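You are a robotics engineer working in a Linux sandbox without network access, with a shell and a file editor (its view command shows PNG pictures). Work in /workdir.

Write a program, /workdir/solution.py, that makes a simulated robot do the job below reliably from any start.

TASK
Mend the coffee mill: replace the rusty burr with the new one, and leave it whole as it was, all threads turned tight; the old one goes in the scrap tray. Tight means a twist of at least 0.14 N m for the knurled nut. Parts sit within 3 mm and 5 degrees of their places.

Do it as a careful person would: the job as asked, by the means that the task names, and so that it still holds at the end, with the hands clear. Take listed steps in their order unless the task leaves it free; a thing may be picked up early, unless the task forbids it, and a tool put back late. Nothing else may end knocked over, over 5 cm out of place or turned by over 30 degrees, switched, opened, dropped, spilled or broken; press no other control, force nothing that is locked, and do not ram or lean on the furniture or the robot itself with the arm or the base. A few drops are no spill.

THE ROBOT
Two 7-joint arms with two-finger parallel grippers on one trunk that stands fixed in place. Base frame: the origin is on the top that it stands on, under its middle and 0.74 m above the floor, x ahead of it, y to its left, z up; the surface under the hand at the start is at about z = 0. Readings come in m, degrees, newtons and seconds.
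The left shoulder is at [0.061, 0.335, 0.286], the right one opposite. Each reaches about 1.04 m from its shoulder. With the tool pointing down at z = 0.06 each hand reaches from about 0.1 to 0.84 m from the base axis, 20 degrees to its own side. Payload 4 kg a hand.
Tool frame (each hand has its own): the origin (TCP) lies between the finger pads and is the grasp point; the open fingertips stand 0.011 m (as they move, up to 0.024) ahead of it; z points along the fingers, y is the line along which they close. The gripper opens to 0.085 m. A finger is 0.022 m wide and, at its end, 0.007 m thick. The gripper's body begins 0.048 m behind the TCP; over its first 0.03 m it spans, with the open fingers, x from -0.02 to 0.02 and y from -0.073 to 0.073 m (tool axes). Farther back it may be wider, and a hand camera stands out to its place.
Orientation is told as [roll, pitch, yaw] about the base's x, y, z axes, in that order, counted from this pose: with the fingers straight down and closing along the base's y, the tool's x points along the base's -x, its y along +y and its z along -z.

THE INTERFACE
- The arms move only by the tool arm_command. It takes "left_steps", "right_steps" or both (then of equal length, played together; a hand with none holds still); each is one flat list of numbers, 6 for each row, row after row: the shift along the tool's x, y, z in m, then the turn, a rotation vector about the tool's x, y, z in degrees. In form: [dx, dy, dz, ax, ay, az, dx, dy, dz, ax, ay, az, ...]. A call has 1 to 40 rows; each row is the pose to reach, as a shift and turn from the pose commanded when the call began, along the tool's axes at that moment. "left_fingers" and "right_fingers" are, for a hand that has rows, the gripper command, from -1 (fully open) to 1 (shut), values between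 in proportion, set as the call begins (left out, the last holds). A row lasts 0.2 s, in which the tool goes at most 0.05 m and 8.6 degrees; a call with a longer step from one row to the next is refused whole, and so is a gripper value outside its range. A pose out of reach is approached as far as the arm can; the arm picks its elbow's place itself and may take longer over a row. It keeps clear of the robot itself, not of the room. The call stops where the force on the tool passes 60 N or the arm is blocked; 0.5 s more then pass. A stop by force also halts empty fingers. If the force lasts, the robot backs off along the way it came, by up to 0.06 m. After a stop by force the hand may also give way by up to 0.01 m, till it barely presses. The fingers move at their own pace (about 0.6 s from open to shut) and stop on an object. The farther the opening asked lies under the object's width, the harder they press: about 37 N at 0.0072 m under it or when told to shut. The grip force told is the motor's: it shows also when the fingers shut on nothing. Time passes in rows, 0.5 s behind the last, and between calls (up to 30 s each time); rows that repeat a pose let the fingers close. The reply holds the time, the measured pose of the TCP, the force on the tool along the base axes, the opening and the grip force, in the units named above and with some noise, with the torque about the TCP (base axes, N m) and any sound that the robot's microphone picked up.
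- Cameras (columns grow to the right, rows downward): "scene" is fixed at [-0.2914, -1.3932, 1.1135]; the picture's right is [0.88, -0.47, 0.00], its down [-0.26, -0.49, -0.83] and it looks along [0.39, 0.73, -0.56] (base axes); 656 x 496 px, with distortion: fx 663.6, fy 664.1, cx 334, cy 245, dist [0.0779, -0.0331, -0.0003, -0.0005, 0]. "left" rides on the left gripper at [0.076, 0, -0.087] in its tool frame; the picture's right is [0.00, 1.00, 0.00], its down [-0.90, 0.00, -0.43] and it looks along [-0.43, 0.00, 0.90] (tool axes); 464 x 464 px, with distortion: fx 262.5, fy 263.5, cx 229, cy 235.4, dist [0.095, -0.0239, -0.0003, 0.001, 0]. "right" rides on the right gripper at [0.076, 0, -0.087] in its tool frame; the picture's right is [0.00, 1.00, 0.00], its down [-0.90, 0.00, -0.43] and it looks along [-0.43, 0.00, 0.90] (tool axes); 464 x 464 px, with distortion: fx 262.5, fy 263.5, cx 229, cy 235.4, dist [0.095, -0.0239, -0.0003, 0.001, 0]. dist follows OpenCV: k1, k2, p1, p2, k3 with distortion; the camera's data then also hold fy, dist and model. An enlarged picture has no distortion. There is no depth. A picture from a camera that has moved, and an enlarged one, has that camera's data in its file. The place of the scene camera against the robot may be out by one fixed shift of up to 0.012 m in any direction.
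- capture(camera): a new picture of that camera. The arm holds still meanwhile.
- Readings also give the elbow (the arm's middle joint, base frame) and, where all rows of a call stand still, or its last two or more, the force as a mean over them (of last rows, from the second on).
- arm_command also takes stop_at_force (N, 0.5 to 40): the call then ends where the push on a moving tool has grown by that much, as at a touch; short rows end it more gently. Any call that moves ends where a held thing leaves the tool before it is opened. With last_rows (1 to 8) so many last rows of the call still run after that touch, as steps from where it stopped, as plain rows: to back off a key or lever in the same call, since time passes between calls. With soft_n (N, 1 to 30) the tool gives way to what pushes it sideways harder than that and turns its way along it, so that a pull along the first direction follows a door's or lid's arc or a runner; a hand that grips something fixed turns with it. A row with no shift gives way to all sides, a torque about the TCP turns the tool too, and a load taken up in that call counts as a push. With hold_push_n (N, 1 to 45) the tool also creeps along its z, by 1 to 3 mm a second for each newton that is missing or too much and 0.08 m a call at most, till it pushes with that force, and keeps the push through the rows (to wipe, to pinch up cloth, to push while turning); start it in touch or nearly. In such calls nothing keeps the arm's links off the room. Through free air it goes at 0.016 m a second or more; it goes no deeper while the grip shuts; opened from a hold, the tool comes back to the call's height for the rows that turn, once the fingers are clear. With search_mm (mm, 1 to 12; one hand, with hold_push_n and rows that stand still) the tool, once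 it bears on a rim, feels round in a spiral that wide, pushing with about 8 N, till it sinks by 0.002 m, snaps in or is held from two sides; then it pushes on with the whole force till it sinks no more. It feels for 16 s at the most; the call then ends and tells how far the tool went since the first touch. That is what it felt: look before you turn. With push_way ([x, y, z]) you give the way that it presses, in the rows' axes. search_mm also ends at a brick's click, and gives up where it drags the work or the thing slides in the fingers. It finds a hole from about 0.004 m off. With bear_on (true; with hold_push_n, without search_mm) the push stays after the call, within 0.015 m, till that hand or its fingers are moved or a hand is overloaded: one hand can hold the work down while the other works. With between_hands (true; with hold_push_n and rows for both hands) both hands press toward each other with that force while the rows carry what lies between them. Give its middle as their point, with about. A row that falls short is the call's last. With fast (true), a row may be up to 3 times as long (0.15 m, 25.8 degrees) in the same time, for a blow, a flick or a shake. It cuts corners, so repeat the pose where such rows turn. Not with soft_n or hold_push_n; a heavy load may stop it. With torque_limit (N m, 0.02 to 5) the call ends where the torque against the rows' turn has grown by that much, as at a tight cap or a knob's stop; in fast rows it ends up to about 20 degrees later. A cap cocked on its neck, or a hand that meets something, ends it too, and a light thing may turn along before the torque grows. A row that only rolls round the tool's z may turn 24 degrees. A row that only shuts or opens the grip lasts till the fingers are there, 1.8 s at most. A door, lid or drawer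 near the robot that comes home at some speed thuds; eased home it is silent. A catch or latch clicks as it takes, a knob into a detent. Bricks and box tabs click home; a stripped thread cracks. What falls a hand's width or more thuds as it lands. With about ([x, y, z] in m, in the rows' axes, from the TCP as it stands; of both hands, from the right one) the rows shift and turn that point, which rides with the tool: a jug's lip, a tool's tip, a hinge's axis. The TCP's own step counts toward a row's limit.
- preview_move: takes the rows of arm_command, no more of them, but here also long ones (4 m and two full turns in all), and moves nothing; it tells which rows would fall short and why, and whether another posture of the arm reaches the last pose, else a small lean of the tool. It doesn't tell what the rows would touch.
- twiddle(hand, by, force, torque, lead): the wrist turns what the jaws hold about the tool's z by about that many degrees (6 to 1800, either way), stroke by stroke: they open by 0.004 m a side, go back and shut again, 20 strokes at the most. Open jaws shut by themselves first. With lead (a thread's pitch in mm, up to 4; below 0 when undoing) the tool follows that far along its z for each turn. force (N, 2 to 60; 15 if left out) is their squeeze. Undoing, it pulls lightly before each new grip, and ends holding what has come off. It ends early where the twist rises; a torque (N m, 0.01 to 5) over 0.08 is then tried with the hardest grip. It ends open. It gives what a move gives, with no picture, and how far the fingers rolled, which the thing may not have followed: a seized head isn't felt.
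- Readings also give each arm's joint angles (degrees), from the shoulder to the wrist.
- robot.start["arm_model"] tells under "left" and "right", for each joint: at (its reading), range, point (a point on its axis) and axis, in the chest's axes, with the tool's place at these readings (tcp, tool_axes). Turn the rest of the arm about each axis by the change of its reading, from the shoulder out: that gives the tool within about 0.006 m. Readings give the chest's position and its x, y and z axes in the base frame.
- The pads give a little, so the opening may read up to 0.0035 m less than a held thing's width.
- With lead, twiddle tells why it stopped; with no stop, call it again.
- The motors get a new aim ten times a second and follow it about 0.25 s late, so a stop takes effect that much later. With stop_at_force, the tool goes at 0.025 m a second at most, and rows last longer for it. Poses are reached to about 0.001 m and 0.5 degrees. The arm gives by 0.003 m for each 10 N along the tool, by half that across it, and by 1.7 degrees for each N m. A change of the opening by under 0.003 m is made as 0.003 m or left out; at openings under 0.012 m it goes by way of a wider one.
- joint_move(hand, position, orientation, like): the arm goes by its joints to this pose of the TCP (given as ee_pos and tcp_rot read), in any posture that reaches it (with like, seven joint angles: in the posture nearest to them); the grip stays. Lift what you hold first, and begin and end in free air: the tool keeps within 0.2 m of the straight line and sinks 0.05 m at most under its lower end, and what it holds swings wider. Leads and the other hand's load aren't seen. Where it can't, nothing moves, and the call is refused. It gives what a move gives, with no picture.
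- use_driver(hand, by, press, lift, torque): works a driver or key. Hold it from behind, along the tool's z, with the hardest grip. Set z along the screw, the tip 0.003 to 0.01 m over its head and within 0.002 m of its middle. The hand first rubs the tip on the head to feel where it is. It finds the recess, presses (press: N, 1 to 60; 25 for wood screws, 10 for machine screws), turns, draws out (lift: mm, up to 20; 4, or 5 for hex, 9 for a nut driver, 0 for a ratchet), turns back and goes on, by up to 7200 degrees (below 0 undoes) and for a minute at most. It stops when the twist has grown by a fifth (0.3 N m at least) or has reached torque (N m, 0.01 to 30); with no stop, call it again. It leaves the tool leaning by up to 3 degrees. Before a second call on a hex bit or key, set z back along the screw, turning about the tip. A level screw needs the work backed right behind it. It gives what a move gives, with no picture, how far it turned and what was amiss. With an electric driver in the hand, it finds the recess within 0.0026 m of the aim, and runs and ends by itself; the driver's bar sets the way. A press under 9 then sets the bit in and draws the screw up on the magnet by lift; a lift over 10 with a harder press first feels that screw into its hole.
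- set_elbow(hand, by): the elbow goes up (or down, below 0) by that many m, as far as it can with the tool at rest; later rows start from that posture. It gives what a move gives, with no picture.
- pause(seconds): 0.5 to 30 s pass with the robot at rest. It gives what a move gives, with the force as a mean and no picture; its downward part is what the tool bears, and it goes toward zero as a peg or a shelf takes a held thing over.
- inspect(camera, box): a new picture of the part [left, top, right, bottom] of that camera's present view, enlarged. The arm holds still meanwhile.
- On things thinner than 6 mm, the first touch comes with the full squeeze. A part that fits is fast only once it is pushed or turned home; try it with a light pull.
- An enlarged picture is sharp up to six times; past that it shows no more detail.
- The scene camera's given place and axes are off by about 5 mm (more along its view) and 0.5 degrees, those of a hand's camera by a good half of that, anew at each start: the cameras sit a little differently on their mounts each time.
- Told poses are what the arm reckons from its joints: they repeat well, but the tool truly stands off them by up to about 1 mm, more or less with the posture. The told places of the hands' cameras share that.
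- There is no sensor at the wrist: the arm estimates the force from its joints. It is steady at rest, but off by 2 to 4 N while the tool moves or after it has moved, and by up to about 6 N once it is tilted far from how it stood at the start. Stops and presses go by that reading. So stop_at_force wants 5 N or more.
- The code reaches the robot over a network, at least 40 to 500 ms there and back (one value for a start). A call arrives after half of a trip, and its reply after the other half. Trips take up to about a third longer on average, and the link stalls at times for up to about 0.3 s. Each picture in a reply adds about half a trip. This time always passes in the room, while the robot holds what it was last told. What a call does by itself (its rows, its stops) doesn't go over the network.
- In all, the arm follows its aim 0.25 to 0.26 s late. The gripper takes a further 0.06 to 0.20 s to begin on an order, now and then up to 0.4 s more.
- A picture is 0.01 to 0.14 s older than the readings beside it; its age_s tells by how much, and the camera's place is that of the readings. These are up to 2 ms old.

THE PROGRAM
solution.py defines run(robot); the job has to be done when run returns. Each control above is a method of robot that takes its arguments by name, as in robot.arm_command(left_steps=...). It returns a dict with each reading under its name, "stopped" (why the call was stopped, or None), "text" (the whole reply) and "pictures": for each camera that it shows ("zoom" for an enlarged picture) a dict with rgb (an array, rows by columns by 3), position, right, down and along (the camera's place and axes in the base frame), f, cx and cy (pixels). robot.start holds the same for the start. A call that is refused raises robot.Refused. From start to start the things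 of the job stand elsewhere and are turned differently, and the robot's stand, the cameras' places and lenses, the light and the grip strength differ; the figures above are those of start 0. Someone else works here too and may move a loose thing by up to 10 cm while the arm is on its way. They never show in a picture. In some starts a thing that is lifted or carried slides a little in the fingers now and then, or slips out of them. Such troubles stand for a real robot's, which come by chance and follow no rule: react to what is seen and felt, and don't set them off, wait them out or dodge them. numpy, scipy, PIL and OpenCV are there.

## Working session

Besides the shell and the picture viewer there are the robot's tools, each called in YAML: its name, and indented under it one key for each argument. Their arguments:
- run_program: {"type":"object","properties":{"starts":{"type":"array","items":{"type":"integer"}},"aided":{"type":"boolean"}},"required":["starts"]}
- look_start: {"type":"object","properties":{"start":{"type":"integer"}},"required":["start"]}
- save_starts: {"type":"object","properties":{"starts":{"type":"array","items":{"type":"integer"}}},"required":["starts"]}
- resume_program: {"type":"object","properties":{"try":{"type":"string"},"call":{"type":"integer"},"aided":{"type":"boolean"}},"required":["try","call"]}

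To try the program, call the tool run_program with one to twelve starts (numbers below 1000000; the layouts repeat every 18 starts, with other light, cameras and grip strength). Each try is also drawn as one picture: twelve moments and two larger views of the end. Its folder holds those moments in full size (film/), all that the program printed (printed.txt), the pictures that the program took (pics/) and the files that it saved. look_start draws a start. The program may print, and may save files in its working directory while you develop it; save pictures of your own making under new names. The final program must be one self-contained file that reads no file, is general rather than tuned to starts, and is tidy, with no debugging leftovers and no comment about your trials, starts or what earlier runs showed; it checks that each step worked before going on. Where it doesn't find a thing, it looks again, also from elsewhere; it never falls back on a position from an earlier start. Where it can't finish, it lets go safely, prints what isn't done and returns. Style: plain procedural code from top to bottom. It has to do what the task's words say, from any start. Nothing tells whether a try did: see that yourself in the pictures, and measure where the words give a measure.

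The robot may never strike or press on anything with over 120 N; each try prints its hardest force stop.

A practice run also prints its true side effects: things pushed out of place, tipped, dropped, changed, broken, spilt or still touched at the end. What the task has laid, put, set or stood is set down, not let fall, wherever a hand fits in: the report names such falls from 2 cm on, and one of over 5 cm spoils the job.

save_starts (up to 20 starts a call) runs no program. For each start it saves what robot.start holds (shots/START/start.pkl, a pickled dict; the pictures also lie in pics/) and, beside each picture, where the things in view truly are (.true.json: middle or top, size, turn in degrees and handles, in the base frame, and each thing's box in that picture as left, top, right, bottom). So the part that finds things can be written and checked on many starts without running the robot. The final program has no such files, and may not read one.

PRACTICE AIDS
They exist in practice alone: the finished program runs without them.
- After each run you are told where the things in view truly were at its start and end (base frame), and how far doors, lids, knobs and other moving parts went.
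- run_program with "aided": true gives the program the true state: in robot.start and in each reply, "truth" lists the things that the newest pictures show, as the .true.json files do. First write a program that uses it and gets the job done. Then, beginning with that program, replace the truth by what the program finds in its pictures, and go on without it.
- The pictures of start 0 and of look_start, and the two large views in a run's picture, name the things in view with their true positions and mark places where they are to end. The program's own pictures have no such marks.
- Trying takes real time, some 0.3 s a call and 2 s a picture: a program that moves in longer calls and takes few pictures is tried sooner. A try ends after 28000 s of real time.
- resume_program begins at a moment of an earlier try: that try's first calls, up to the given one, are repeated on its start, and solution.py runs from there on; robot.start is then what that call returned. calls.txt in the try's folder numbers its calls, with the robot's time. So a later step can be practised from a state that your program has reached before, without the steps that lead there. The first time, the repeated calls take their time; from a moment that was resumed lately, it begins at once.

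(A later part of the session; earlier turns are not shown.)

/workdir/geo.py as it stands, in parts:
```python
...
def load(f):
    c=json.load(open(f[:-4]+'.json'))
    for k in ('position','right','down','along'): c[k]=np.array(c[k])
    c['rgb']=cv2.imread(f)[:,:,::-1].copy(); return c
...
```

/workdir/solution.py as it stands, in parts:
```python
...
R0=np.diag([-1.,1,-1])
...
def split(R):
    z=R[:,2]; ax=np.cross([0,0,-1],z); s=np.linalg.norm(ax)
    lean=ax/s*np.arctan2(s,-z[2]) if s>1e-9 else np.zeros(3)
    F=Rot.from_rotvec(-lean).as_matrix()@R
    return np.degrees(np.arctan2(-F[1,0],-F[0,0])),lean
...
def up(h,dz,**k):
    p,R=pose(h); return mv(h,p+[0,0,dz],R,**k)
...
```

View /workdir/my/scenes_a.png

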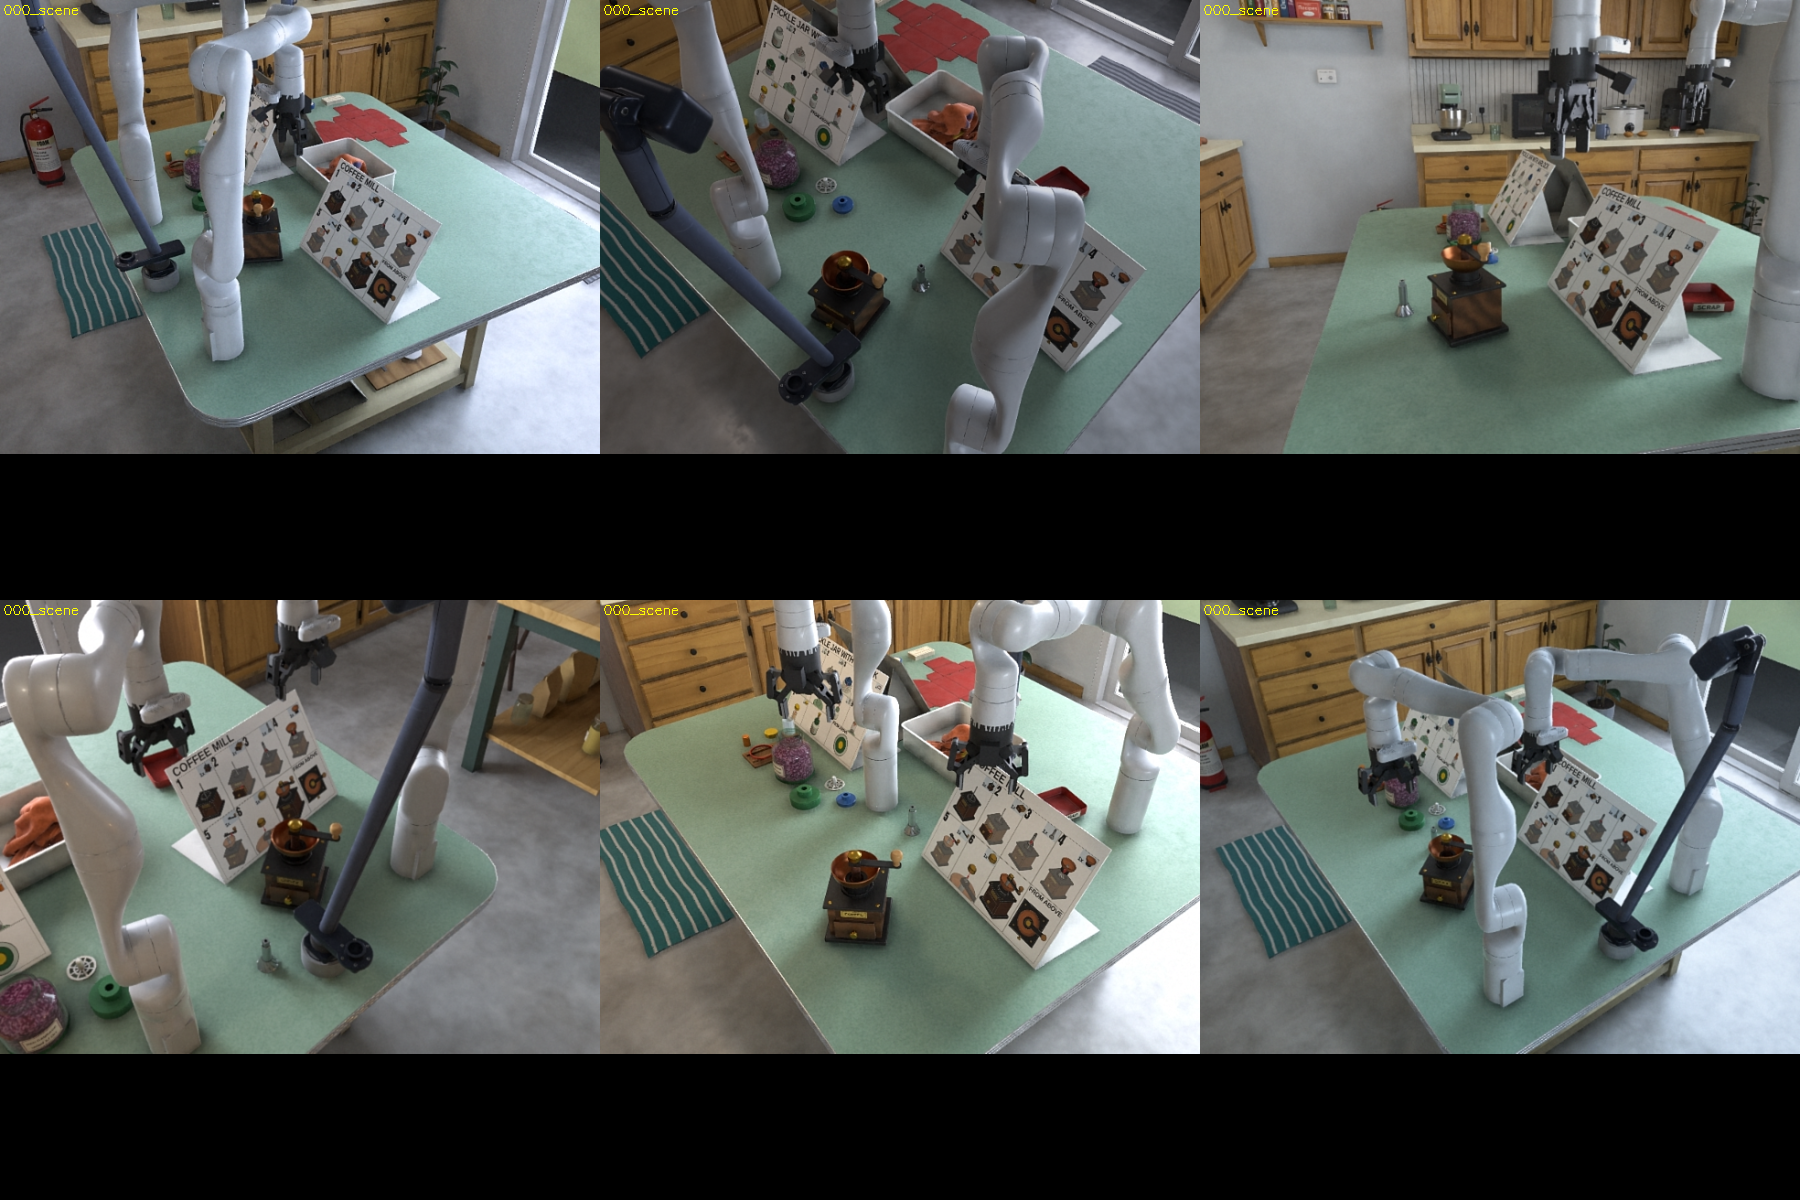

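```bash
mkdir -p /workdir/src && cd /workdir/src && cat > a_head.py <<'EOF'
"""Mend the coffee mill: nut, crank and hopper off, burrs swapped, all put back and the nut turned tight."""
from types import SimpleNamespace

import cv2
import numpy as np
from scipy import ndimage
from scipy.spatial.transform import Rotation

# ---------------------------------------------------------------- the robot (m, degrees)

HANDS = ("left", "right")
SHOULDER = {"left": np.array([0.061, 0.335, 0.286]), "right": np.array([0.061, -0.335, 0.286])}
UPPER_ARM, FOREARM, WRIST_TO_TCP = 0.421, 0.314, 0.309
FULL_OPENING = 0.085
FINGERS_DOWN = np.diag([-1.0, 1.0, -1.0])
UP = np.array([0.0, 0.0, 1.0])
TRAVEL_Z = 0.37


class Unfinished(Exception):
    """A step could not be done."""

EOF
cat > b_motion.py <<'EOF'

# ---------------------------------------------------------------- poses

def turned(rotvec):
    return Rotation.from_rotvec(rotvec, degrees=True).as_matrix()


def rotvec_of(matrix):
    return Rotation.from_matrix(matrix).as_rotvec(degrees=True)


def heading(angle):
    return np.array([np.cos(np.radians(angle)), np.sin(np.radians(angle)), 0.0])


def wrapped(angle, period=360.0):
    return (angle + period / 2) % period - period / 2


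def at(place, z):
    return np.array([place[0], place[1], z])


def azimuth(hand, place):
    return np.degrees(np.arctan2(place[1] - SHOULDER[hand][1], place[0] - SHOULDER[hand][0]))


def tool_axes(yaw, lean=(0.0, 0.0, 0.0)):
    """Fingers down, turned by yaw about the vertical and then leant by a level rotation vector."""
    return turned(lean) @ turned(yaw * UP) @ FINGERS_DOWN


def yaw_and_lean(axes):
    pivot = np.cross(-UP, axes[:, 2])
    size = np.linalg.norm(pivot)
    lean = pivot / max(size, 1e-9) * np.degrees(np.arctan2(size, -axes[2, 2]))
    upright = turned(-lean) @ axes
    return np.degrees(np.arctan2(-upright[1, 0], -upright[0, 0])), lean


def wrist_turn(hand, place, axes):
    """The tool's yaw against the arm's plane: 180 has the camera outside, 0 and 360 are past the wrist's end."""
    return (yaw_and_lean(axes)[0] - azimuth(hand, place - WRIST_TO_TCP * axes[:, 2])) % 360


def arm_points(hand, place, axes):
    """Elbow and wrist of the arm with its elbow up."""
    shoulder, wrist = SHOULDER[hand], place - WRIST_TO_TCP * axes[:, 2]
    span = np.linalg.norm(wrist - shoulder)
    along = (wrist - shoulder) / span
    across = UP - along * along[2]
    foot = min((UPPER_ARM ** 2 - FOREARM ** 2 + span ** 2) / (2 * span), UPPER_ARM)
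    return shoulder + foot * along + np.sqrt(UPPER_ARM ** 2 - foot ** 2) * across / np.linalg.norm(across), wrist


def overreach(hand, place, axes):
    """How far (m) a pose lies outside of what the arm reaches with ease; below 0 inside."""
    elbow, wrist = arm_points(hand, place, axes)
    span = np.linalg.norm(wrist - SHOULDER[hand])
    forearm = (wrist - elbow) / np.linalg.norm(wrist - elbow)
    bend = np.degrees(np.arccos(np.clip(forearm @ axes[:, 2], -1, 1)))
    return max(span - 0.710, 0.265 - span, 0.17 - np.linalg.norm((wrist - SHOULDER[hand])[:2]), (bend - 108) * 0.004)


def eased(hand, place, axes):
    """The same axes, leant from or to the shoulder just as far as the place asks for."""
    pivot = heading(azimuth(hand, place) - 90)
    leant = [turned(angle * pivot) @ axes for angle in sorted(range(-30, 51, 2), key=abs)]
    return min(leant, key=lambda option: max(overreach(hand, place, option), 0.0))


# ---------------------------------------------------------------- moves

def pose(job, hand):
    turn = Rotation.from_euler("xyz", job.reply[hand + "_tcp_rot"], degrees=True).as_matrix()
    return np.array(job.reply[hand + "_ee_pos"]), turn @ FINGERS_DOWN


def opening(job, hand):
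    return job.reply[hand + "_opening"]


def play(job, paths, gap=None, **options):
    """Take each hand through its list of poses. Returns why the robot stopped early, or None."""
    length = max(len(path) for path in paths.values())
    for first in range(0, length, 40):
        arguments = dict(options)
        for hand, path in paths.items():
            place, axes = pose(job, hand)
            part = (path + path[-1:] * length)[first:min(first + 40, length)]
            rows = [np.r_[axes.T @ (aim - place), rotvec_of(axes.T @ aim_axes)] for aim, aim_axes in part]
            arguments[hand + "_steps"] = [float(value) for value in np.ravel(rows)]
            if gap is not None:
                arguments[hand + "_fingers"] = float(np.clip(1 - 2 * gap / FULL_OPENING, -1, 1))
        job.reply = job.robot.arm_command(**arguments)
        if job.reply["stopped"]:
            break
    return job.reply["stopped"]


def path_between(hand, start, goal, step=0.045, turn=8.0, arc=False):
    """Poses on a straight line, or on an arc round the shoulder, turning the way that the wrist allows."""
    ends = []
    for place, axes in (start, goal):
        yaw, lean = yaw_and_lean(axes)
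        bearing = azimuth(hand, place - WRIST_TO_TCP * axes[:, 2])
        polar = [azimuth(hand, place), np.linalg.norm((place - SHOULDER[hand])[:2])]
        ends.append(np.r_[place, bearing + (yaw - bearing) % 360, lean, polar])
    change = ends[1] - ends[0]
    way = np.linalg.norm(change[:3])
    if arc:
        way = np.linalg.norm([change[2], change[8], np.radians(change[7]) * max(ends[0][8], ends[1][8])])
    count = int(max(1, np.ceil(way / step), np.ceil(np.linalg.norm(change[3:7]) / turn)))
    path = []
    for share in np.arange(1, count + 1) / count:
        mix = ends[0] + share * change
        place = at(SHOULDER[hand] + mix[8] * heading(mix[7]), mix[2]) if arc else mix[:3]
        path.append((place, tool_axes(mix[3], mix[4:7])))
    return path


def move(job, hand, place, axes=None, step=0.045, turn=8.0, wait=0, rest=0, **options):
    """A straight move, with rows at rest before (for the fingers) and after it."""
    start = pose(job, hand)
    path = path_between(hand, start, (place, start[1] if axes is None else axes), step, turn)
    return play(job, {hand: [start] * wait + path + path[-1:] * rest}, **options)


def raise_elbow(job, hand):
    if job.reply[hand + "_elbow"][2] < arm_points(hand, *pose(job, hand))[0][2] - 0.02:
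        job.reply = job.robot.set_elbow(hand=hand, by=0.3)


def travel(job, hand, place, axes, height=TRAVEL_Z):
    """Up, across above everything, and down to the pose."""
    start = pose(job, hand)
    first, second = at(start[0], max(start[0][2], height)), at(place, max(place[2], height))
    above_start, above_goal = (first, eased(hand, first, start[1])), (second, eased(hand, second, axes))
    path = path_between(hand, start, above_start, 0.06, 12) + path_between(hand, above_start, above_goal, 0.06, 12, True)
    stopped = play(job, {hand: path}, fast=True)
    if not stopped:
        raise_elbow(job, hand)
        stopped = move(job, hand, place, axes)
    if stopped or np.linalg.norm(pose(job, hand)[0] - place) > 0.02:
        raise Unfinished(f"the {hand} hand did not get to {np.round(place, 3)}: {stopped}")

EOF
cat > z_dev.py <<'EOF'

# ---------------------------------------------------------------- dev
import pickle, json
def show(job,h,tag=''):
    r=job.reply
    print(f"{tag} {h} t={r['t']} pos {r[h+'_ee_pos']} rot {r[h+'_tcp_rot']} F {r[h+'_contact_force']} open {r[h+'_opening']} {r[h+'_finger_force']} J {r[h+'_joint angles']} stop {r['stopped']}")
def truth_of(r): return {t['name']:t for t in r.get('truth',[])}
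EOF
cat > ../body.py <<'EOF'
def run(robot):
    job=SimpleNamespace(robot=robot,reply=robot.start); T=truth_of(robot.start); log=[]
    def keep(tag,h,r,cam):
        job.reply=r; T.update(truth_of(r)); log.append(dict(tag=tag,hand=h,pic=r['pictures'][cam],pose=pose(job,h),truth=truth_of(r),opening=r[h+'_opening']))
    for h in HANDS: keep('survey',h,robot.start,h)
    try:
        for a,r,z,lean in ((30,0.33,0.50,10),(18,0.60,0.48,35),(-25,0.55,0.48,30),(-75,0.42,0.48,20)):
            paths={}
            for h,s in (('left',-1),('right',1)):
                p=at(SHOULDER[h]+r*heading(s*a),z); R=tool_axes(s*a+180,lean*heading(s*a-90))
                paths[h]=path_between(h,pose(job,h),(p,R),0.06,12,True)
            play(job,paths,fast=True)
            for h in HANDS:
                raise_elbow(job,h); show(job,h,'survey'); keep('survey',h,robot.capture(camera=h),h)
        M=np.array(T['coffee mill']['centre']); B=np.array(T['new burr']['centre']); Y=np.array(T['scrap tray']['centre'])
        h=min(HANDS,key=lambda h:max(abs(np.linalg.norm((q-SHOULDER[h])[:2])-0.48) for q in (M,B,Y)))
        print('hand',h,M,B,Y)
        def zoom(tag,P,half):
            p,R=pose(job,h); c=log[0 if h=='left' else 1]['pic']; p0,R0=log[0 if h=='left' else 1]['pose']
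            d=R0@R.T@(P-p)+p0-c['position']; z=d@c['along']; x,y=d@c['right']/z,d@c['down']/z; k=1+c['dist'][0]*(x*x+y*y)
            u,v=c['cx']+c['f']*x*k,c['cy']+c['fy']*y*k; w=c['f']*half/z
            u,v=np.clip([u,v],w,463-w)
            keep(tag,h,robot.inspect(camera=h,box=[int(u-w),int(v-w),int(u+w),int(v+w)]),'zoom')
        for rel in (180,90,270):
            yaw=azimuth(h,M)+rel; p=at(M,0.33)+0.045*heading(yaw); R=eased(h,p,tool_axes(yaw))
            travel(job,h,p,R,0.33 if rel!=180 else TRAVEL_Z); show(job,h,'mill'); keep('mill',h,robot.capture(camera=h),h); zoom('millz',at(M,0.18),0.07)
        yaw=azimuth(h,B)+180; p=at(B,0.37)
        travel(job,h,p,eased(h,p,tool_axes(yaw))); show(job,h,'burr'); keep('burr',h,robot.capture(camera=h),h); zoom('burrz',at(B,0.04),0.07)
        p=at(B,0.16)
        move(job,h,p,eased(h,p,tool_axes(yaw))); show(job,h,'burr'); keep('burrn',h,robot.capture(camera=h),h); zoom('burrnz',at(B,0.05),0.05)
        yaw=azimuth(h,Y)+180; p=at(Y,0.30)
        travel(job,h,p,eased(h,p,tool_axes(yaw))); show(job,h,'tray'); keep('tray',h,robot.capture(camera=h),h)
    except Exception as e:
        print('ERR',repr(e)); print(job.reply['text'])
    pickle.dump(dict(log=log,T=T),open('log.pkl','wb'))
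EOF
cd .. && cat src/a_head.py src/b_motion.py src/z_dev.py body.py > solution.py && python3 -c "import solution"
```

```text
(no output)
```

run_program:
  starts: [0,5,8,12]
  aided: true

```text
start 0: the program ran to its end; ended at 3 s after 2 calls; force stops 0; side effects: none; picture: runs/016_start0/film.png
truly, at the start (base frame, m): coffee mill middle [0.306, -0.002, 0.103], turned -112.0 degrees; grounds drawer middle [0.289, 0.004, 0.044], turned -112.0 degrees; new burr middle [0.2, 0.155, 0.041], turned -74.0 degrees; copper hopper middle [0.306, -0.002, 0.144], turned -112.0 degrees; mill crank middle [0.29, -0.043, 0.201], turned -112.0 degrees; knurled nut middle [0.306, -0.002, 0.205], turned -112.0 degrees; rusty burr middle [0.306, -0.002, 0.154], turned -112.0 degrees; leaflet middle [0.537, -0.244, 0.133], turned -85.0 degrees; stoneware weight middle [0.345, 0.253, 0.013], turned -90.0 degrees; screw lid middle [0.255, 0.325, 0.022], turned -90.0 degrees
truly, at the end (base frame, m): coffee mill middle [0.306, -0.002, 0.103], turned -112.0 degrees; new burr middle [0.2, 0.155, 0.041], turned -74.0 degrees; copper hopper middle [0.306, -0.002, 0.144], turned -112.0 degrees; mill crank middle [0.29, -0.043, 0.201], turned -112.0 degrees; knurled nut middle [0.306, -0.002, 0.205], turned -112.0 degrees; rusty burr middle [0.306, -0.002, 0.154], turned -112.0 degrees
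survey left t=3.2 pos [0.3466, 0.1693, 0.4998] rot [0.2, 10.0, 150.2] F [0.4, 0.3, 0.6] open 0.0852 0.0 J [9.4, -2.8, -17.5, 74.3, -1.6, 98.4, 2.5] stop None
ERR KeyError('left_tcp_rot')
taken

start 5: the program ran to its end; ended at 2 s after 2 calls; force stops 0; side effects: none; picture: runs/016_start5/film.png
truly, at the start (base frame, m): coffee mill middle [0.626, 0.467, 0.103], turned 153.0 degrees; grounds drawer middle [0.634, 0.483, 0.044], turned 153.0 degrees; new burr middle [0.791, 0.491, 0.041], turned 40.0 degrees; copper hopper middle [0.626, 0.467, 0.144], turned 153.0 degrees; mill crank middle [0.587, 0.487, 0.201], turned 153.0 degrees; knurled nut middle [0.626, 0.467, 0.205], turned 153.0 degrees; rusty burr middle [0.626, 0.467, 0.154], turned 153.0 degrees; handmill scrap top [0.233, 0.064, 0.004], turned -145.0 degrees; leaflet middle [0.363, 0.237, 0.133], turned 140.0 degrees; orange t-shirt middle [0.512, -0.168, 0.036], its own corners (two of the hem, then the upper outer ends) [[0.459, -0.227, 0.005], [0.505, -0.171, 0.005], [0.616, -0.203, 0.005], [0.419, -0.153, 0.005]], the middle of its top edge [0.588, -0.125, 0.009], 20% lying open; enamel basin middle [0.516, -0.177, 0.04], turned -45.0 degrees
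truly, at the end (base frame, m): coffee mill middle [0.626, 0.467, 0.103], turned 153.0 degrees; grounds drawer middle [0.634, 0.483, 0.044], turned 153.0 degrees; new burr middle [0.791, 0.491, 0.041], turned 40.0 degrees; copper hopper middle [0.626, 0.467, 0.144], turned 153.0 degrees; mill crank middle [0.587, 0.487, 0.201], turned 153.0 degrees; knurled nut middle [0.626, 0.467, 0.205], turned 153.0 degrees; rusty burr middle [0.626, 0.467, 0.154], turned 153.0 degrees; handmill scrap top [0.233, 0.064, 0.004], turned -145.0 degrees; leaflet middle [0.363, 0.237, 0.133], turned 140.0 degrees; orange t-shirt middle [0.512, -0.168, 0.036], its own corners (two of the hem, then the upper outer ends) [[0.459, -0.227, 0.005], [0.505, -0.171, 0.005], [0.616, -0.203, 0.005], [0.419, -0.153, 0.005]], the middle of its top edge [0.588, -0.125, 0.009], 20% lying open
survey left t=1.9 pos [0.4047, 0.3866, 0.4407] rot [2.2, -2.7, -70.3] F [1.7, 0.2, 0.5] open 0.0853 0.1 J [2.6, 2.9, 15.5, 79.1, -3.3, 95.5, -97.3] stop None
ERR KeyError('left_tcp_rot')
taken

start 8: the program ran to its end; ended at 4 s after 2 calls; force stops 0; side effects: none; picture: runs/016_start8/film.png
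truly, at the start (base frame, m): coffee mill middle [0.183, -0.076, 0.103], turned -143.0 degrees; grounds drawer middle [0.172, -0.062, 0.044], turned -143.0 degrees; new burr middle [0.067, 0.101, 0.041], turned 81.0 degrees; copper hopper middle [0.183, -0.076, 0.144], turned -143.0 degrees; mill crank middle [0.147, -0.102, 0.201], turned -143.0 degrees; knurled nut middle [0.183, -0.076, 0.205], turned -143.0 degrees; rusty burr middle [0.183, -0.076, 0.154], turned -143.0 degrees; handmill scrap top [0.74, -0.08, 0.004], turned -10.0 degrees; leaflet middle [0.42, -0.152, 0.133], turned -82.0 degrees; stoneware weight middle [0.295, 0.303, 0.013], turned -90.0 degrees
truly, at the end (base frame, m): coffee mill middle [0.183, -0.076, 0.103], turned -143.0 degrees; grounds drawer middle [0.172, -0.062, 0.044], turned -143.0 degrees; new burr middle [0.067, 0.101, 0.041], turned 81.0 degrees; copper hopper middle [0.183, -0.076, 0.144], turned -143.0 degrees; mill crank middle [0.147, -0.102, 0.201], turned -143.0 degrees; knurled nut middle [0.183, -0.076, 0.205], turned -143.0 degrees; rusty burr middle [0.183, -0.076, 0.154], turned -143.0 degrees; leaflet middle [0.42, -0.152, 0.133], turned -82.0 degrees
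survey left t=3.4 pos [0.3471, 0.1697, 0.4999] rot [0.0, 10.1, 150.1] F [-0.6, 1.5, -1.1] open 0.085 0.1 J [15.1, -3.0, -12.4, 74.6, -1.0, 98.2, 2.1] stop None
ERR KeyError('left_tcp_rot')
taken

start 12: the program ran to its end; ended at 4 s after 2 calls; force stops 0; side effects: none; picture: runs/016_start12/film.png
truly, at the start (base frame, m): coffee mill middle [0.503, -0.3, 0.103], turned 94.0 degrees; grounds drawer middle [0.521, -0.299, 0.044], turned 94.0 degrees; new burr middle [0.173, -0.227, 0.041], turned 99.0 degrees; copper hopper middle [0.503, -0.3, 0.144], turned 94.0 degrees; mill crank middle [0.501, -0.257, 0.201], turned 94.0 degrees; knurled nut middle [0.503, -0.3, 0.205], turned 94.0 degrees; rusty burr middle [0.503, -0.3, 0.154], turned 94.0 degrees; handmill scrap top [0.028, 0.156, 0.004], turned 125.0 degrees; leaflet middle [0.361, 0.021, 0.133], turned 42.0 degrees
truly, at the end (base frame, m): coffee mill middle [0.503, -0.3, 0.103], turned 94.0 degrees; grounds drawer middle [0.521, -0.299, 0.044], turned 94.0 degrees; new burr middle [0.173, -0.227, 0.041], turned 99.0 degrees; copper hopper middle [0.503, -0.3, 0.144], turned 94.0 degrees; mill crank middle [0.501, -0.257, 0.201], turned 94.0 degrees; knurled nut middle [0.503, -0.3, 0.205], turned 94.0 degrees; rusty burr middle [0.503, -0.3, 0.154], turned 94.0 degrees; handmill scrap top [0.028, 0.156, 0.004], turned 125.0 degrees; leaflet middle [0.361, 0.021, 0.133], turned 42.0 degrees
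survey left t=4.2 pos [0.347, 0.1699, 0.5] rot [-0.1, 10.1, 149.7] F [0.4, -1.8, 1.7] open 0.0853 0.1 J [44.1, -3.8, 13.8, 75.3, 1.0, 98.3, 0.2] stop None
ERR KeyError('left_tcp_rot')
taken
```

```bash
cd /workdir; ls runs; ls runs/016*; cat runs/016*/printed.txt | cut -c1-220
```

```text
002_start0
003_start0
004_start5
005_start5
006_start5
007_start5
008_start0
009_start0
010_start0
011_start0
012_start0
013_start0
014_start0
015_start0
016_start0
016_start12
016_start5
016_start8
runs/016_start0:
calls.txt
film
film.png
log.pkl
pics
printed.txt
solution.py

runs/016_start12:
calls.txt
film
film.png
log.pkl
pics
printed.txt
solution.py

runs/016_start5:
calls.txt
film
film.png
log.pkl
pics
printed.txt
solution.py

runs/016_start8:
calls.txt
film
film.png
log.pkl
pics
printed.txt
solution.py
survey left t=3.2 pos [0.3466, 0.1693, 0.4998] rot [0.2, 10.0, 150.2] F [0.4, 0.3, 0.6] open 0.0852 0.0 J [9.4, -2.8, -17.5, 74.3, -1.6, 98.4, 2.5] stop None
ERR KeyError('left_tcp_rot')
taken
survey left t=4.2 pos [0.347, 0.1699, 0.5] rot [-0.1, 10.1, 149.7] F [0.4, -1.8, 1.7] open 0.0853 0.1 J [44.1, -3.8, 13.8, 75.3, 1.0, 98.3, 0.2] stop None
ERR KeyError('left_tcp_rot')
taken
survey left t=1.9 pos [0.4047, 0.3866, 0.4407] rot [2.2, -2.7, -70.3] F [1.7, 0.2, 0.5] open 0.0853 0.1 J [2.6, 2.9, 15.5, 79.1, -3.3, 95.5, -97.3] stop None
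ERR KeyError('left_tcp_rot')
taken
survey left t=3.4 pos [0.3471, 0.1697, 0.4999] rot [0.0, 10.1, 150.1] F [-0.6, 1.5, -1.1] open 0.085 0.1 J [15.1, -3.0, -12.4, 74.6, -1.0, 98.2, 2.1] stop None
ERR KeyError('left_tcp_rot')
taken
```

```bash
cd /workdir; python3 - <<'EOF'
import pickle,numpy as np
from solution import *
for s in range(18):
    d=pickle.load(open(f'shots/{s}/start.pkl','rb'))
    job=SimpleNamespace(reply=d)
    print(s,[(d[h+'_ee_pos'],d[h+'_tcp_rot'],round(wrist_turn(h,*pose(job,h))),d[h+'_joint angles'][6]) for h in HANDS])
EOF
cat runs/016_start5/calls.txt
```

```text
0 [([0.342, 0.1583, 0.4295], [-0.1, 0.1, 0.1], 32, 147.6), ([0.3541, -0.1274, 0.4038], [0.0, 0.0, 0.0], 325, 142.2)]
1 [([0.3495, 0.1397, 0.3858], [0.0, 0.0, 0.0], 34, 144.1), ([0.356, -0.1207, 0.3842], [0.0, -0.1, 0.1], 324, 141.2)]
2 [([0.3721, 0.2706, 0.4051], [0.0, 0.0, 0.0], 12, 138.2), ([0.3658, -0.0879, 0.3838], [0.0, 0.0, 0.0], 321, 138.4)]
3 [([0.3521, 0.1335, 0.4252], [0.0, 0.0, 0.0], 35, 145.9), ([0.4022, -0.2234, 0.3672], [0.0, -0.1, 0.0], 342, 143.6)]
4 [([0.3103, 0.2128, 0.3954], [0.0, 0.0, 0.0], 26, 145.4), ([0.3665, -0.0843, 0.3882], [0.0, 0.0, 0.1], 321, 141.4)]
5 [([0.3758, 0.5016, 0.4098], [-0.1, 0.0, 0.0], 332, -147.8), ([0.3733, -0.3354, 0.4105], [0.0, 0.1, 0.0], 0, 146.4)]
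6 [([0.3545, 0.1262, 0.4076], [0.0, 0.0, 0.0], 35, 142.4), ([0.3206, -0.1971, 0.4025], [0.0, 0.0, 0.0], 332, 152.8)]
7 [([0.3888, 0.5365, 0.3912], [0.0, 0.0, 0.1], 329, -141.6), ([0.3761, 0.0083, 0.3982], [0.1, -0.1, 0.0], 313, 133.6)]
8 [([0.3615, 0.1038, 0.36], [0.0, 0.0, 0.0], 38, 139.2), ([0.316, -0.2043, 0.4181], [-0.1, 0.0, 0.0], 333, 152.4)]
9 [([0.3648, 0.0925, 0.371], [0.0, 0.0, 0.0], 39, 138.2), ([0.339, -0.1627, 0.4326], [0.0, 0.0, 0.0], 328, 148.5)]
10 [([0.4531, 0.0782, 0.3362], [0.0, 0.0, 0.1], 33, 142.2), ([0.394, -0.2367, 0.3877], [0.0, -0.1, 0.1], 344, 140.2)]
11 [([0.4027, 0.4705, 0.3807], [0.0, -0.1, 0.0], 338, -150.3), ([0.3758, 0.0098, 0.3356], [0.0, 0.1, 0.0], 312, 133.9)]
12 [([0.4573, -0.0468, 0.3757], [0.0, 0.0, 0.0], 44, 136.1), ([0.3497, -0.4158, 0.437], [0.0, 0.0, 0.0], 16, -163.2)]
13 [([0.3649, 0.0917, 0.4284], [0.0, 0.0, 0.0], 39, 142.7), ([0.3684, -0.2753, 0.3676], [-0.1, 0.0, 0.0], 349, 128.1)]
14 [([0.4169, 0.4028, 0.4101], [0.0, 0.0, 0.0], 349, -164.3), ([0.376, -0.0013, 0.3359], [0.0, 0.0, 0.1], 313, 134.3)]
15 [([0.3324, 0.1767, 0.4257], [0.0, 0.0, 0.1], 30, 150.8), ([0.3594, -0.1103, 0.3671], [0.0, -0.1, 0.1], 323, 140.5)]
16 [([0.3729, -0.0511, 0.4487], [0.0, -0.1, -0.1], 51, 128.3), ([0.3397, -0.4809, 0.4306], [-0.1, 0.0, 0.2], 28, -151.2)]
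17 [([0.3438, 0.1526, 0.4099], [0.1, 0.0, 0.1], 33, 146.6), ([0.3608, -0.1034, 0.3848], [0.0, 0.1, 0.0], 322, 139.3)]
1 1.9 s arm_command
2 2.2 s capture
```

```bash
cd /workdir; python3 - <<'EOF'
import re
s=open('src/b_motion.py').read()
s=s.replace('''def path_between(hand, start, goal, step=0.045, turn=8.0, arc=False):
    """Poses on a straight line, or on an arc round the shoulder, turning the way that the wrist allows."""
    ends = []
    for place, axes in (start, goal):
        yaw, lean = yaw_and_lean(axes)
        bearing = azimuth(hand, place - WRIST_TO_TCP * axes[:, 2])
        polar = [azimuth(hand, place), np.linalg.norm((place - SHOULDER[hand])[:2])]
        ends.append(np.r_[place, bearing + (yaw - bearing) % 360, lean, polar])
''','''def path_between(hand, start, goal, step=0.045, turn=8.0, arc=False, wound=0.0):
    """Poses on a straight line, or on an arc round the shoulder, turning the way that the wrist allows.

    wound tells roughly how far the wrist stands from its middle at the start."""
    ends = []
    for (place, axes), off_middle in ((start, wound), (goal, 0.0)):
        yaw, lean = yaw_and_lean(axes)
        near = azimuth(hand, place - WRIST_TO_TCP * axes[:, 2]) + 180 + off_middle
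        polar = [azimuth(hand, place), np.linalg.norm((place - SHOULDER[hand])[:2])]
        ends.append(np.r_[place, near + wrapped(yaw - near), lean, polar])
''')
open('src/b_motion.py','w').write(s)
s=open('body.py').read()
s=s.replace("job.reply=r; T.update","T.update").replace("opening=r[h+'_opening']","opening=opening(job,h)")
s=s.replace("(p,R),0.06,12,True)","(p,R),0.06,12,True,s*job.reply[h+'_joint angles'][6])")
s=s.replace("play(job,paths,fast=True)","play(job,paths,fast=True); print([l for l in job.reply['text'].split('\\n') if not l.startswith(('left_','right_','chest','t:'))])")
open('body.py','w').write(s)
EOF
cat src/a_head.py src/b_motion.py src/z_dev.py body.py > solution.py && python3 -c "import solution"
```

```text
(no output)
```

run_program:
  starts: [0,5,8,12]
  aided: true

```text
start 0: the program ran to its end; ended at 13 s after 12 calls; force stops 0; side effects: none; picture: runs/017_start0/film.png
truly, at the start (base frame, m): coffee mill middle [0.306, -0.002, 0.103], turned -112.0 degrees; grounds drawer middle [0.289, 0.004, 0.044], turned -112.0 degrees; new burr middle [0.2, 0.155, 0.041], turned -74.0 degrees; copper hopper middle [0.306, -0.002, 0.144], turned -112.0 degrees; mill crank middle [0.29, -0.043, 0.201], turned -112.0 degrees; knurled nut middle [0.306, -0.002, 0.205], turned -112.0 degrees; rusty burr middle [0.306, -0.002, 0.154], turned -112.0 degrees; leaflet middle [0.537, -0.244, 0.133], turned -85.0 degrees; stoneware weight middle [0.345, 0.253, 0.013], turned -90.0 degrees; screw lid middle [0.255, 0.325, 0.022], turned -90.0 degrees
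truly, at the end (base frame, m): coffee mill middle [0.306, -0.002, 0.103], turned -112.0 degrees; grounds drawer middle [0.289, 0.004, 0.044], turned -112.0 degrees; copper hopper middle [0.306, -0.002, 0.144], turned -112.0 degrees; mill crank middle [0.29, -0.043, 0.201], turned -112.0 degrees; knurled nut middle [0.306, -0.002, 0.205], turned -112.0 degrees
[0.0, 9.8, 150.1] F [0.6, 0.4, 1.2] open 0.0852 0.0 J [9.6, -2.7, -17.7, 74.1, -1.3, 98.7, 2.3] stop None
survey right t=3.2 pos [0.3471, -0.17, 0.5006] rot [0.0, 10.0, -150.4] F [0.7, -0.4, -1.2] open 0.0852 0.1 J [9.4, -2.8, -17.6, 74.2, -1.3, 98.5, 2.2] stop None
["left joints allow a turn about the tool's z of: [190.0, -180.0]", "right joints allow a turn about the tool's z of: [180.0, -190.0]"]
survey left t=5.5 pos [0.6325, 0.1495, 0.4808] rot [0.1, 35.0, 161.9] F [-0.1, -0.3, 1.0] open 0.0852 0.1 J [7.6, 16.0, -14.0, 66.5, 5.4, 62.9, -2.7] stop None
survey right t=5.5 pos [0.6315, -0.1482, 0.4794] rot [-0.1, 35.0, -161.7] F [1.6, -1.2, -0.2] open 0.0852 0.1 J [7.7, 16.0, -14.0, 66.9, 5.3, 62.7, -2.6] stop None
["left joints allow a turn about the tool's z of: [180.0, -180.0]", "right joints allow a turn about the tool's z of: [180.0, -180.0]"]
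survey left t=8.9 pos [0.5596, 0.5665, 0.4798] rot [0.1, 30.2, -155.1] F [0.5, -0.4, 0.0] open 0.0852 0.0 J [-22.8, 11.8, 4.0, 69.2, -1.8, 68.9, 1.8] stop None
survey right t=8.9 pos [0.5599, -0.5664, 0.4808] rot [-0.1, 30.0, 155.1] F [1.4, 1.0, -1.7] open 0.0852 0.0 J [-22.8, 12.0, 4.0, 68.6, -1.8, 69.5, 1.8] stop None
["left joints allow a turn about the tool's z of: [170.0, -170.0]", "right joints allow a turn about the tool's z of: [170.0, -170.0]"]
survey left t=12.5 pos [0.1693, 0.7397, 0.4803] rot [-0.1, 20.1, -104.7] F [-0.7, 1.8, 0.0] open 0.0852 0.0 J [-49.7, 0.7, 26.1, 77.5, -0.4, 81.8, 0.4] stop None
survey right t=12.5 pos [0.1698, -0.7402, 0.4798] rot [0.2, 20.1, 104.9] F [0.7, -0.3, -1.0] open 0.0852 0.1 J [-49.7, 0.8, 26.0, 77.6, -0.3, 81.6, 0.5] stop None
ERR KeyError('scrap tray')
t: 12.5
left_ee_pos: [0.1693, 0.7397, 0.4803]
left_tcp_rot: [-0.1, 20.1, -104.7]
left_contact_force: [-0.7, 1.8, 0.0]
left_wrist_torque: [-0.43, 0.0, 0.14]
left_opening: 0.0852
left_finger_force: 0.0
left_joint angles: [-49.7, 0.7, 26.1, 77.5, -0.4, 81.8, 0.4]
left_elbow: [0.0608, 0.3399, 0.7069]
right_ee_pos: [0.1698, -0.7402, 0.4798]
right_tcp_rot: [0.2, 20.1, 104.9]
right_contact_force: [0.7, -0.3, -1.0]
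right_wrist_torque: [-0.01, 0.11, -0.11]
right_opening: 0.0852
right_finger_force: 0.1
right_joint angles: [-49.7, 0.8, 26.0, 77.6, -0.3, 81.6, 0.5]
right_elbow: [0.0611, -0.34, 0.707]
left joints allow a turn about the tool's z of: [170.0, -170.0]
right joints allow a turn about the tool's z of: [170.0, -170.0]
chest position: [0.0, 0.0002, 0.2856]
chest axes: [[1.0, 0.0, 0.0], [0.0, 1.0, 0.0], [0.0, 0.0, 1.0]]

start 5: the program ran to its end; ended at 19 s after 14 calls; force stops 0; side effects: none; picture: runs/017_start5/film.png
truly, at the start (base frame, m): coffee mill middle [0.626, 0.467, 0.103], turned 153.0 degrees; grounds drawer middle [0.634, 0.483, 0.044], turned 153.0 degrees; new burr middle [0.791, 0.491, 0.041], turned 40.0 degrees; copper hopper middle [0.626, 0.467, 0.144], turned 153.0 degrees; mill crank middle [0.587, 0.487, 0.201], turned 153.0 degrees; knurled nut middle [0.626, 0.467, 0.205], turned 153.0 degrees; rusty burr middle [0.626, 0.467, 0.154], turned 153.0 degrees; handmill scrap top [0.233, 0.064, 0.004], turned -145.0 degrees; leaflet middle [0.363, 0.237, 0.133], turned 140.0 degrees; orange t-shirt middle [0.512, -0.168, 0.036], its own corners (two of the hem, then the upper outer ends) [[0.459, -0.227, 0.005], [0.505, -0.171, 0.005], [0.616, -0.203, 0.005], [0.419, -0.153, 0.005]], the middle of its top edge [0.588, -0.125, 0.009], 20% lying open; enamel basin middle [0.516, -0.177, 0.04], turned -45.0 degrees
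truly, at the end (base frame, m): coffee mill middle [0.626, 0.467, 0.103], turned 153.0 degrees; grounds drawer middle [0.634, 0.483, 0.044], turned 153.0 degrees; new burr middle [0.791, 0.491, 0.041], turned 40.0 degrees; copper hopper middle [0.626, 0.467, 0.144], turned 153.0 degrees; mill crank middle [0.587, 0.487, 0.201], turned 153.0 degrees; knurled nut middle [0.626, 0.467, 0.205], turned 153.0 degrees; rusty burr middle [0.626, 0.467, 0.154], turned 153.0 degrees; handmill scrap top [0.233, 0.064, 0.004], turned -145.0 degrees
ey right t=4.7 pos [0.3466, -0.1701, 0.5001] rot [0.0, 9.9, -150.1] F [0.5, 0.8, 4.3] open 0.0853 0.0 J [-85.2, 3.9, -116.9, 73.4, 3.7, 98.4, -0.6] stop None
["left joints allow a turn about the tool's z of: [190.0, -190.0]", "right joints allow a turn about the tool's z of: [210.0, -160.0]"]
survey left t=8.1 pos [0.6316, 0.1518, 0.4789] rot [-0.2, 34.9, 162.4] F [1.4, 0.7, 0.0] open 0.0853 0.1 J [16.3, 15.1, -1.3, 67.4, 0.5, 62.5, 0.1] stop None
survey right t=10.5 pos [0.6312, -0.1494, 0.4807] rot [-0.3, 35.0, -162.0] F [1.4, -0.4, 3.9] open 0.0853 0.1 J [-141.0, -18.0, -141.6, 66.2, -20.4, 65.4, 15.5] stop None
["left joints allow a turn about the tool's z of: [180.0, -190.0]", "right joints allow a turn about the tool's z of: [210.0, -160.0]"]
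survey left t=14.3 pos [0.5609, 0.5675, 0.4791] rot [0.2, 30.1, -155.2] F [1.2, 0.2, 1.1] open 0.0853 0.1 J [-14.3, 12.0, 15.8, 69.2, -5.9, 69.1, 4.8] stop None
survey right t=14.3 pos [0.5599, -0.5673, 0.4807] rot [-0.1, 30.2, 154.7] F [0.2, 1.2, 1.1] open 0.0853 0.1 J [-167.8, -19.8, -116.1, 67.3, -29.0, 74.7, 21.1] stop None
['right hand out of reach, approached as far as the arm can: row 3 (row 3: joint 1 at its end (1 is at the shoulder); short by 0.01 m and 1.0 degrees)', "left joints allow a turn about the tool's z of: [170.0, -190.0]", "right joints allow a turn about the tool's z of: [210.0, -140.0]"]
survey left t=17.1 pos [0.44, 0.6721, 0.481] rot [2.3, 24.6, -137.7] F [1.5, 0.1, -0.2] open 0.0853 0.0 J [-26.3, 10.2, 23.2, 69.0, -9.0, 77.4, 6.6] stop None
survey right t=18.7 pos [0.4478, -0.6654, 0.4813] rot [-2.2, 25.5, 138.9] F [0.7, 0.3, 3.2] open 0.0853 0.0 J [-175.1, -27.3, -89.6, 67.8, -44.9, 89.4, 31.7] stop None
ERR KeyError('scrap tray')
t: 18.7
left_ee_pos: [0.4404, 0.6718, 0.4805]
left_tcp_rot: [2.2, 24.5, -137.8]
left_contact_force: [0.7, -0.3, 0.3]
left_wrist_torque: [-0.1, 0.19, 0.07]
left_opening: 0.0853
left_finger_force: 0.0
left_joint angles: [-26.2, 10.3, 23.1, 69.0, -8.9, 77.4, 6.5]
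left_elbow: [0.127, 0.3689, 0.699]
right_ee_pos: [0.4478, -0.6654, 0.4813]
right_tcp_rot: [-2.2, 25.5, 138.9]
right_contact_force: [0.7, 0.3, 3.2]
right_wrist_torque: [0.13, 0.24, -0.14]
right_opening: 0.0853
right_finger_force: 0.0
right_joint angles: [-175.1, -27.3, -89.6, 67.8, -44.9, 89.4, 31.7]
right_elbow: [0.2568, -0.302, 0.657]
right hand out of reach, approached as far as the arm can: row 1
chest position: [0.0001, 0.0001, 0.2858]
chest axes: [[1.0, 0.0, 0.0], [0.0, 1.0, 0.0], [0.0, 0.0, 1.0]]

start 8: the program ran to its end; ended at 12 s after 12 calls; force stops 0; side effects: none; picture: runs/017_start8/film.png
truly, at the start (base frame, m): coffee mill middle [0.183, -0.076, 0.103], turned -143.0 degrees; grounds drawer middle [0.172, -0.062, 0.044], turned -143.0 degrees; new burr middle [0.067, 0.101, 0.041], turned 81.0 degrees; copper hopper middle [0.183, -0.076, 0.144], turned -143.0 degrees; mill crank middle [0.147, -0.102, 0.201], turned -143.0 degrees; knurled nut middle [0.183, -0.076, 0.205], turned -143.0 degrees; rusty burr middle [0.183, -0.076, 0.154], turned -143.0 degrees; handmill scrap top [0.74, -0.08, 0.004], turned -10.0 degrees; leaflet middle [0.42, -0.152, 0.133], turned -82.0 degrees; stoneware weight middle [0.295, 0.303, 0.013], turned -90.0 degrees
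truly, at the end (base frame, m): coffee mill middle [0.183, -0.076, 0.103], turned -143.0 degrees; grounds drawer middle [0.172, -0.062, 0.044], turned -143.0 degrees; new burr middle [0.067, 0.101, 0.041], turned 81.0 degrees; copper hopper middle [0.183, -0.076, 0.144], turned -143.0 degrees; mill crank middle [0.147, -0.102, 0.201], turned -143.0 degrees; knurled nut middle [0.183, -0.076, 0.205], turned -143.0 degrees; rusty burr middle [0.183, -0.076, 0.154], turned -143.0 degrees
 0.4999] rot [0.0, 10.1, 150.1] F [-0.6, 1.5, -1.1] open 0.085 0.1 J [15.1, -3.0, -12.4, 74.6, -1.0, 98.2, 2.1] stop None
survey right t=3.4 pos [0.3474, -0.1697, 0.4999] rot [0.0, 9.9, -150.2] F [-0.4, 0.9, -1.0] open 0.085 0.1 J [19.1, -2.9, -8.7, 74.5, -0.8, 98.4, 1.7] stop None
["left joints allow a turn about the tool's z of: [190.0, -180.0]", "right joints allow a turn about the tool's z of: [180.0, -190.0]"]
survey left t=5.2 pos [0.6322, 0.1498, 0.4802] rot [-0.1, 34.4, 162.0] F [-0.2, 1.1, -0.8] open 0.085 0.1 J [11.4, 16.1, -8.6, 65.9, 3.3, 63.8, -1.5] stop None
survey right t=5.2 pos [0.631, -0.1487, 0.4813] rot [-0.1, 34.6, -161.7] F [0.2, 3.0, -0.4] open 0.085 0.0 J [13.9, 15.7, -4.7, 66.1, 1.2, 63.7, 0.0] stop None
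["left joints allow a turn about the tool's z of: [180.0, -180.0]", "right joints allow a turn about the tool's z of: [190.0, -180.0]"]
survey left t=8.5 pos [0.5614, 0.5665, 0.4769] rot [0.4, 30.2, -155.0] F [-0.9, 1.1, 0.1] open 0.085 0.0 J [-19.4, 11.9, 8.8, 69.7, -3.7, 68.4, 3.0] stop None
survey right t=8.5 pos [0.5599, -0.5663, 0.4769] rot [-0.4, 30.3, 154.7] F [0.7, 1.6, -0.1] open 0.085 0.0 J [-16.5, 11.6, 12.5, 70.2, -4.6, 68.3, 3.4] stop None
["left joints allow a turn about the tool's z of: [170.0, -170.0]", "right joints allow a turn about the tool's z of: [170.0, -170.0]"]
survey left t=11.2 pos [0.1679, 0.74, 0.4794] rot [0.1, 20.0, -105.0] F [-1.5, 1.7, 0.7] open 0.085 0.1 J [-46.2, 0.7, 30.3, 77.7, -1.0, 81.8, 1.5] stop None
survey right t=11.2 pos [0.1681, -0.7398, 0.4799] rot [-0.1, 19.9, 104.9] F [1.2, 1.7, -0.1] open 0.085 0.1 J [-43.1, 0.7, 33.4, 77.6, -0.9, 81.9, 1.3] stop None
ERR KeyError('scrap tray')
t: 11.2
left_ee_pos: [0.1679, 0.74, 0.4794]
left_tcp_rot: [0.1, 20.0, -105.0]
left_contact_force: [-1.5, 1.7, 0.7]
left_wrist_torque: [0.02, -0.02, 0.18]
left_opening: 0.085
left_finger_force: 0.1
left_joint angles: [-46.2, 0.7, 30.3, 77.7, -1.0, 81.8, 1.5]
left_elbow: [0.061, 0.341, 0.707]
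right_ee_pos: [0.1681, -0.7398, 0.4799]
right_tcp_rot: [-0.1, 19.9, 104.9]
right_contact_force: [1.2, 1.7, -0.1]
right_wrist_torque: [-0.15, 0.05, 0.21]
right_opening: 0.085
right_finger_force: 0.1
right_joint angles: [-43.1, 0.7, 33.4, 77.6, -0.9, 81.9, 1.3]
right_elbow: [0.0622, -0.3401, 0.7069]
left joints allow a turn about the tool's z of: [170.0, -170.0]
right joints allow a turn about the tool's z of: [170.0, -170.0]
chest position: [-0.0, -0.0, 0.2859]
chest axes: [[1.0, 0.0, 0.0], [0.0, 1.0, 0.0], [0.0, 0.0, 1.0]]

start 12: the program ran to its end; ended at 13 s after 12 calls; force stops 0; side effects: none; picture: runs/017_start12/film.png
truly, at the start (base frame, m): coffee mill middle [0.503, -0.3, 0.103], turned 94.0 degrees; grounds drawer middle [0.521, -0.299, 0.044], turned 94.0 degrees; new burr middle [0.173, -0.227, 0.041], turned 99.0 degrees; copper hopper middle [0.503, -0.3, 0.144], turned 94.0 degrees; mill crank middle [0.501, -0.257, 0.201], turned 94.0 degrees; knurled nut middle [0.503, -0.3, 0.205], turned 94.0 degrees; rusty burr middle [0.503, -0.3, 0.154], turned 94.0 degrees; handmill scrap top [0.028, 0.156, 0.004], turned 125.0 degrees; leaflet middle [0.361, 0.021, 0.133], turned 42.0 degrees
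truly, at the end (base frame, m): coffee mill middle [0.503, -0.3, 0.103], turned 94.0 degrees; grounds drawer middle [0.521, -0.299, 0.044], turned 94.0 degrees; new burr middle [0.173, -0.227, 0.041], turned 99.0 degrees; copper hopper middle [0.503, -0.3, 0.144], turned 94.0 degrees; mill crank middle [0.501, -0.257, 0.201], turned 94.0 degrees; knurled nut middle [0.503, -0.3, 0.205], turned 94.0 degrees; rusty burr middle [0.503, -0.3, 0.154], turned 94.0 degrees; handmill scrap top [0.028, 0.156, 0.004], turned 125.0 degrees
0.2, 149.9] F [-0.1, -1.2, 1.3] open 0.0853 0.1 J [44.2, -3.8, 13.8, 75.4, 1.1, 98.1, 0.0] stop None
survey right t=4.2 pos [0.3465, -0.1699, 0.5006] rot [0.3, 10.0, -149.7] F [-1.5, 0.2, -1.3] open 0.0853 0.1 J [10.8, -2.9, -16.6, 74.3, -1.0, 98.5, 2.6] stop None
["left joints allow a turn about the tool's z of: [180.0, -200.0]", "right joints allow a turn about the tool's z of: [180.0, -190.0]"]
survey left t=6.0 pos [0.6316, 0.1497, 0.4793] rot [0.1, 34.2, 162.3] F [-0.1, -1.2, 0.3] open 0.0853 0.0 J [33.5, 16.0, 24.3, 66.8, -10.8, 64.6, 7.4] stop None
survey right t=6.0 pos [0.6325, -0.151, 0.4795] rot [-0.6, 34.7, -162.6] F [-2.3, 0.1, 1.1] open 0.0853 0.1 J [8.1, 16.1, -12.8, 66.5, 4.4, 63.1, -2.5] stop None
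["left joints allow a turn about the tool's z of: [170.0, -210.0]", "right joints allow a turn about the tool's z of: [180.0, -180.0]"]
survey left t=9.1 pos [0.5608, 0.5675, 0.4774] rot [0.7, 30.4, -154.8] F [-0.4, 0.0, 0.9] open 0.0853 0.1 J [3.2, 13.1, 40.4, 70.5, -14.6, 69.4, 10.6] stop None
survey right t=9.1 pos [0.56, -0.5669, 0.4796] rot [-0.1, 30.3, 155.2] F [-1.6, -1.1, -0.2] open 0.0853 0.1 J [-22.1, 11.8, 5.0, 69.2, -2.2, 68.8, 2.2] stop None
["left joints allow a turn about the tool's z of: [170.0, -170.0]", "right joints allow a turn about the tool's z of: [170.0, -170.0]"]
survey left t=12.5 pos [0.1704, 0.7405, 0.4811] rot [0.1, 20.2, -105.0] F [-0.4, 0.7, -0.1] open 0.0853 0.1 J [-17.5, 0.2, 59.0, 77.9, -0.8, 81.8, 1.5] stop None
survey right t=12.5 pos [0.1694, -0.7402, 0.481] rot [-0.1, 20.1, 104.8] F [-1.1, -0.6, -0.1] open 0.0853 0.0 J [-49.2, 0.8, 26.9, 77.4, -0.7, 81.8, 0.8] stop None
ERR KeyError('scrap tray')
t: 12.5
left_ee_pos: [0.1704, 0.7405, 0.4811]
left_tcp_rot: [0.1, 20.2, -105.0]
left_contact_force: [-0.4, 0.7, -0.1]
left_wrist_torque: [0.11, 0.01, -0.05]
left_opening: 0.0853
left_finger_force: 0.1
left_joint angles: [-17.5, 0.2, 59.0, 77.9, -0.8, 81.8, 1.5]
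left_elbow: [0.064, 0.3401, 0.7069]
right_ee_pos: [0.1694, -0.7402, 0.481]
right_tcp_rot: [-0.1, 20.1, 104.8]
right_contact_force: [-1.1, -0.6, -0.1]
right_wrist_torque: [0.37, -0.19, 0.19]
right_opening: 0.0853
right_finger_force: 0.0
right_joint angles: [-49.2, 0.8, 26.9, 77.4, -0.7, 81.8, 0.8]
right_elbow: [0.0609, -0.3401, 0.7071]
left joints allow a turn about the tool's z of: [170.0, -170.0]
right joints allow a turn about the tool's z of: [170.0, -170.0]
chest position: [0.0, -0.0, 0.2858]
chest axes: [[1.0, 0.0, 0.0], [0.0, 1.0, 0.0], [0.0, 0.0, 1.0]]
```

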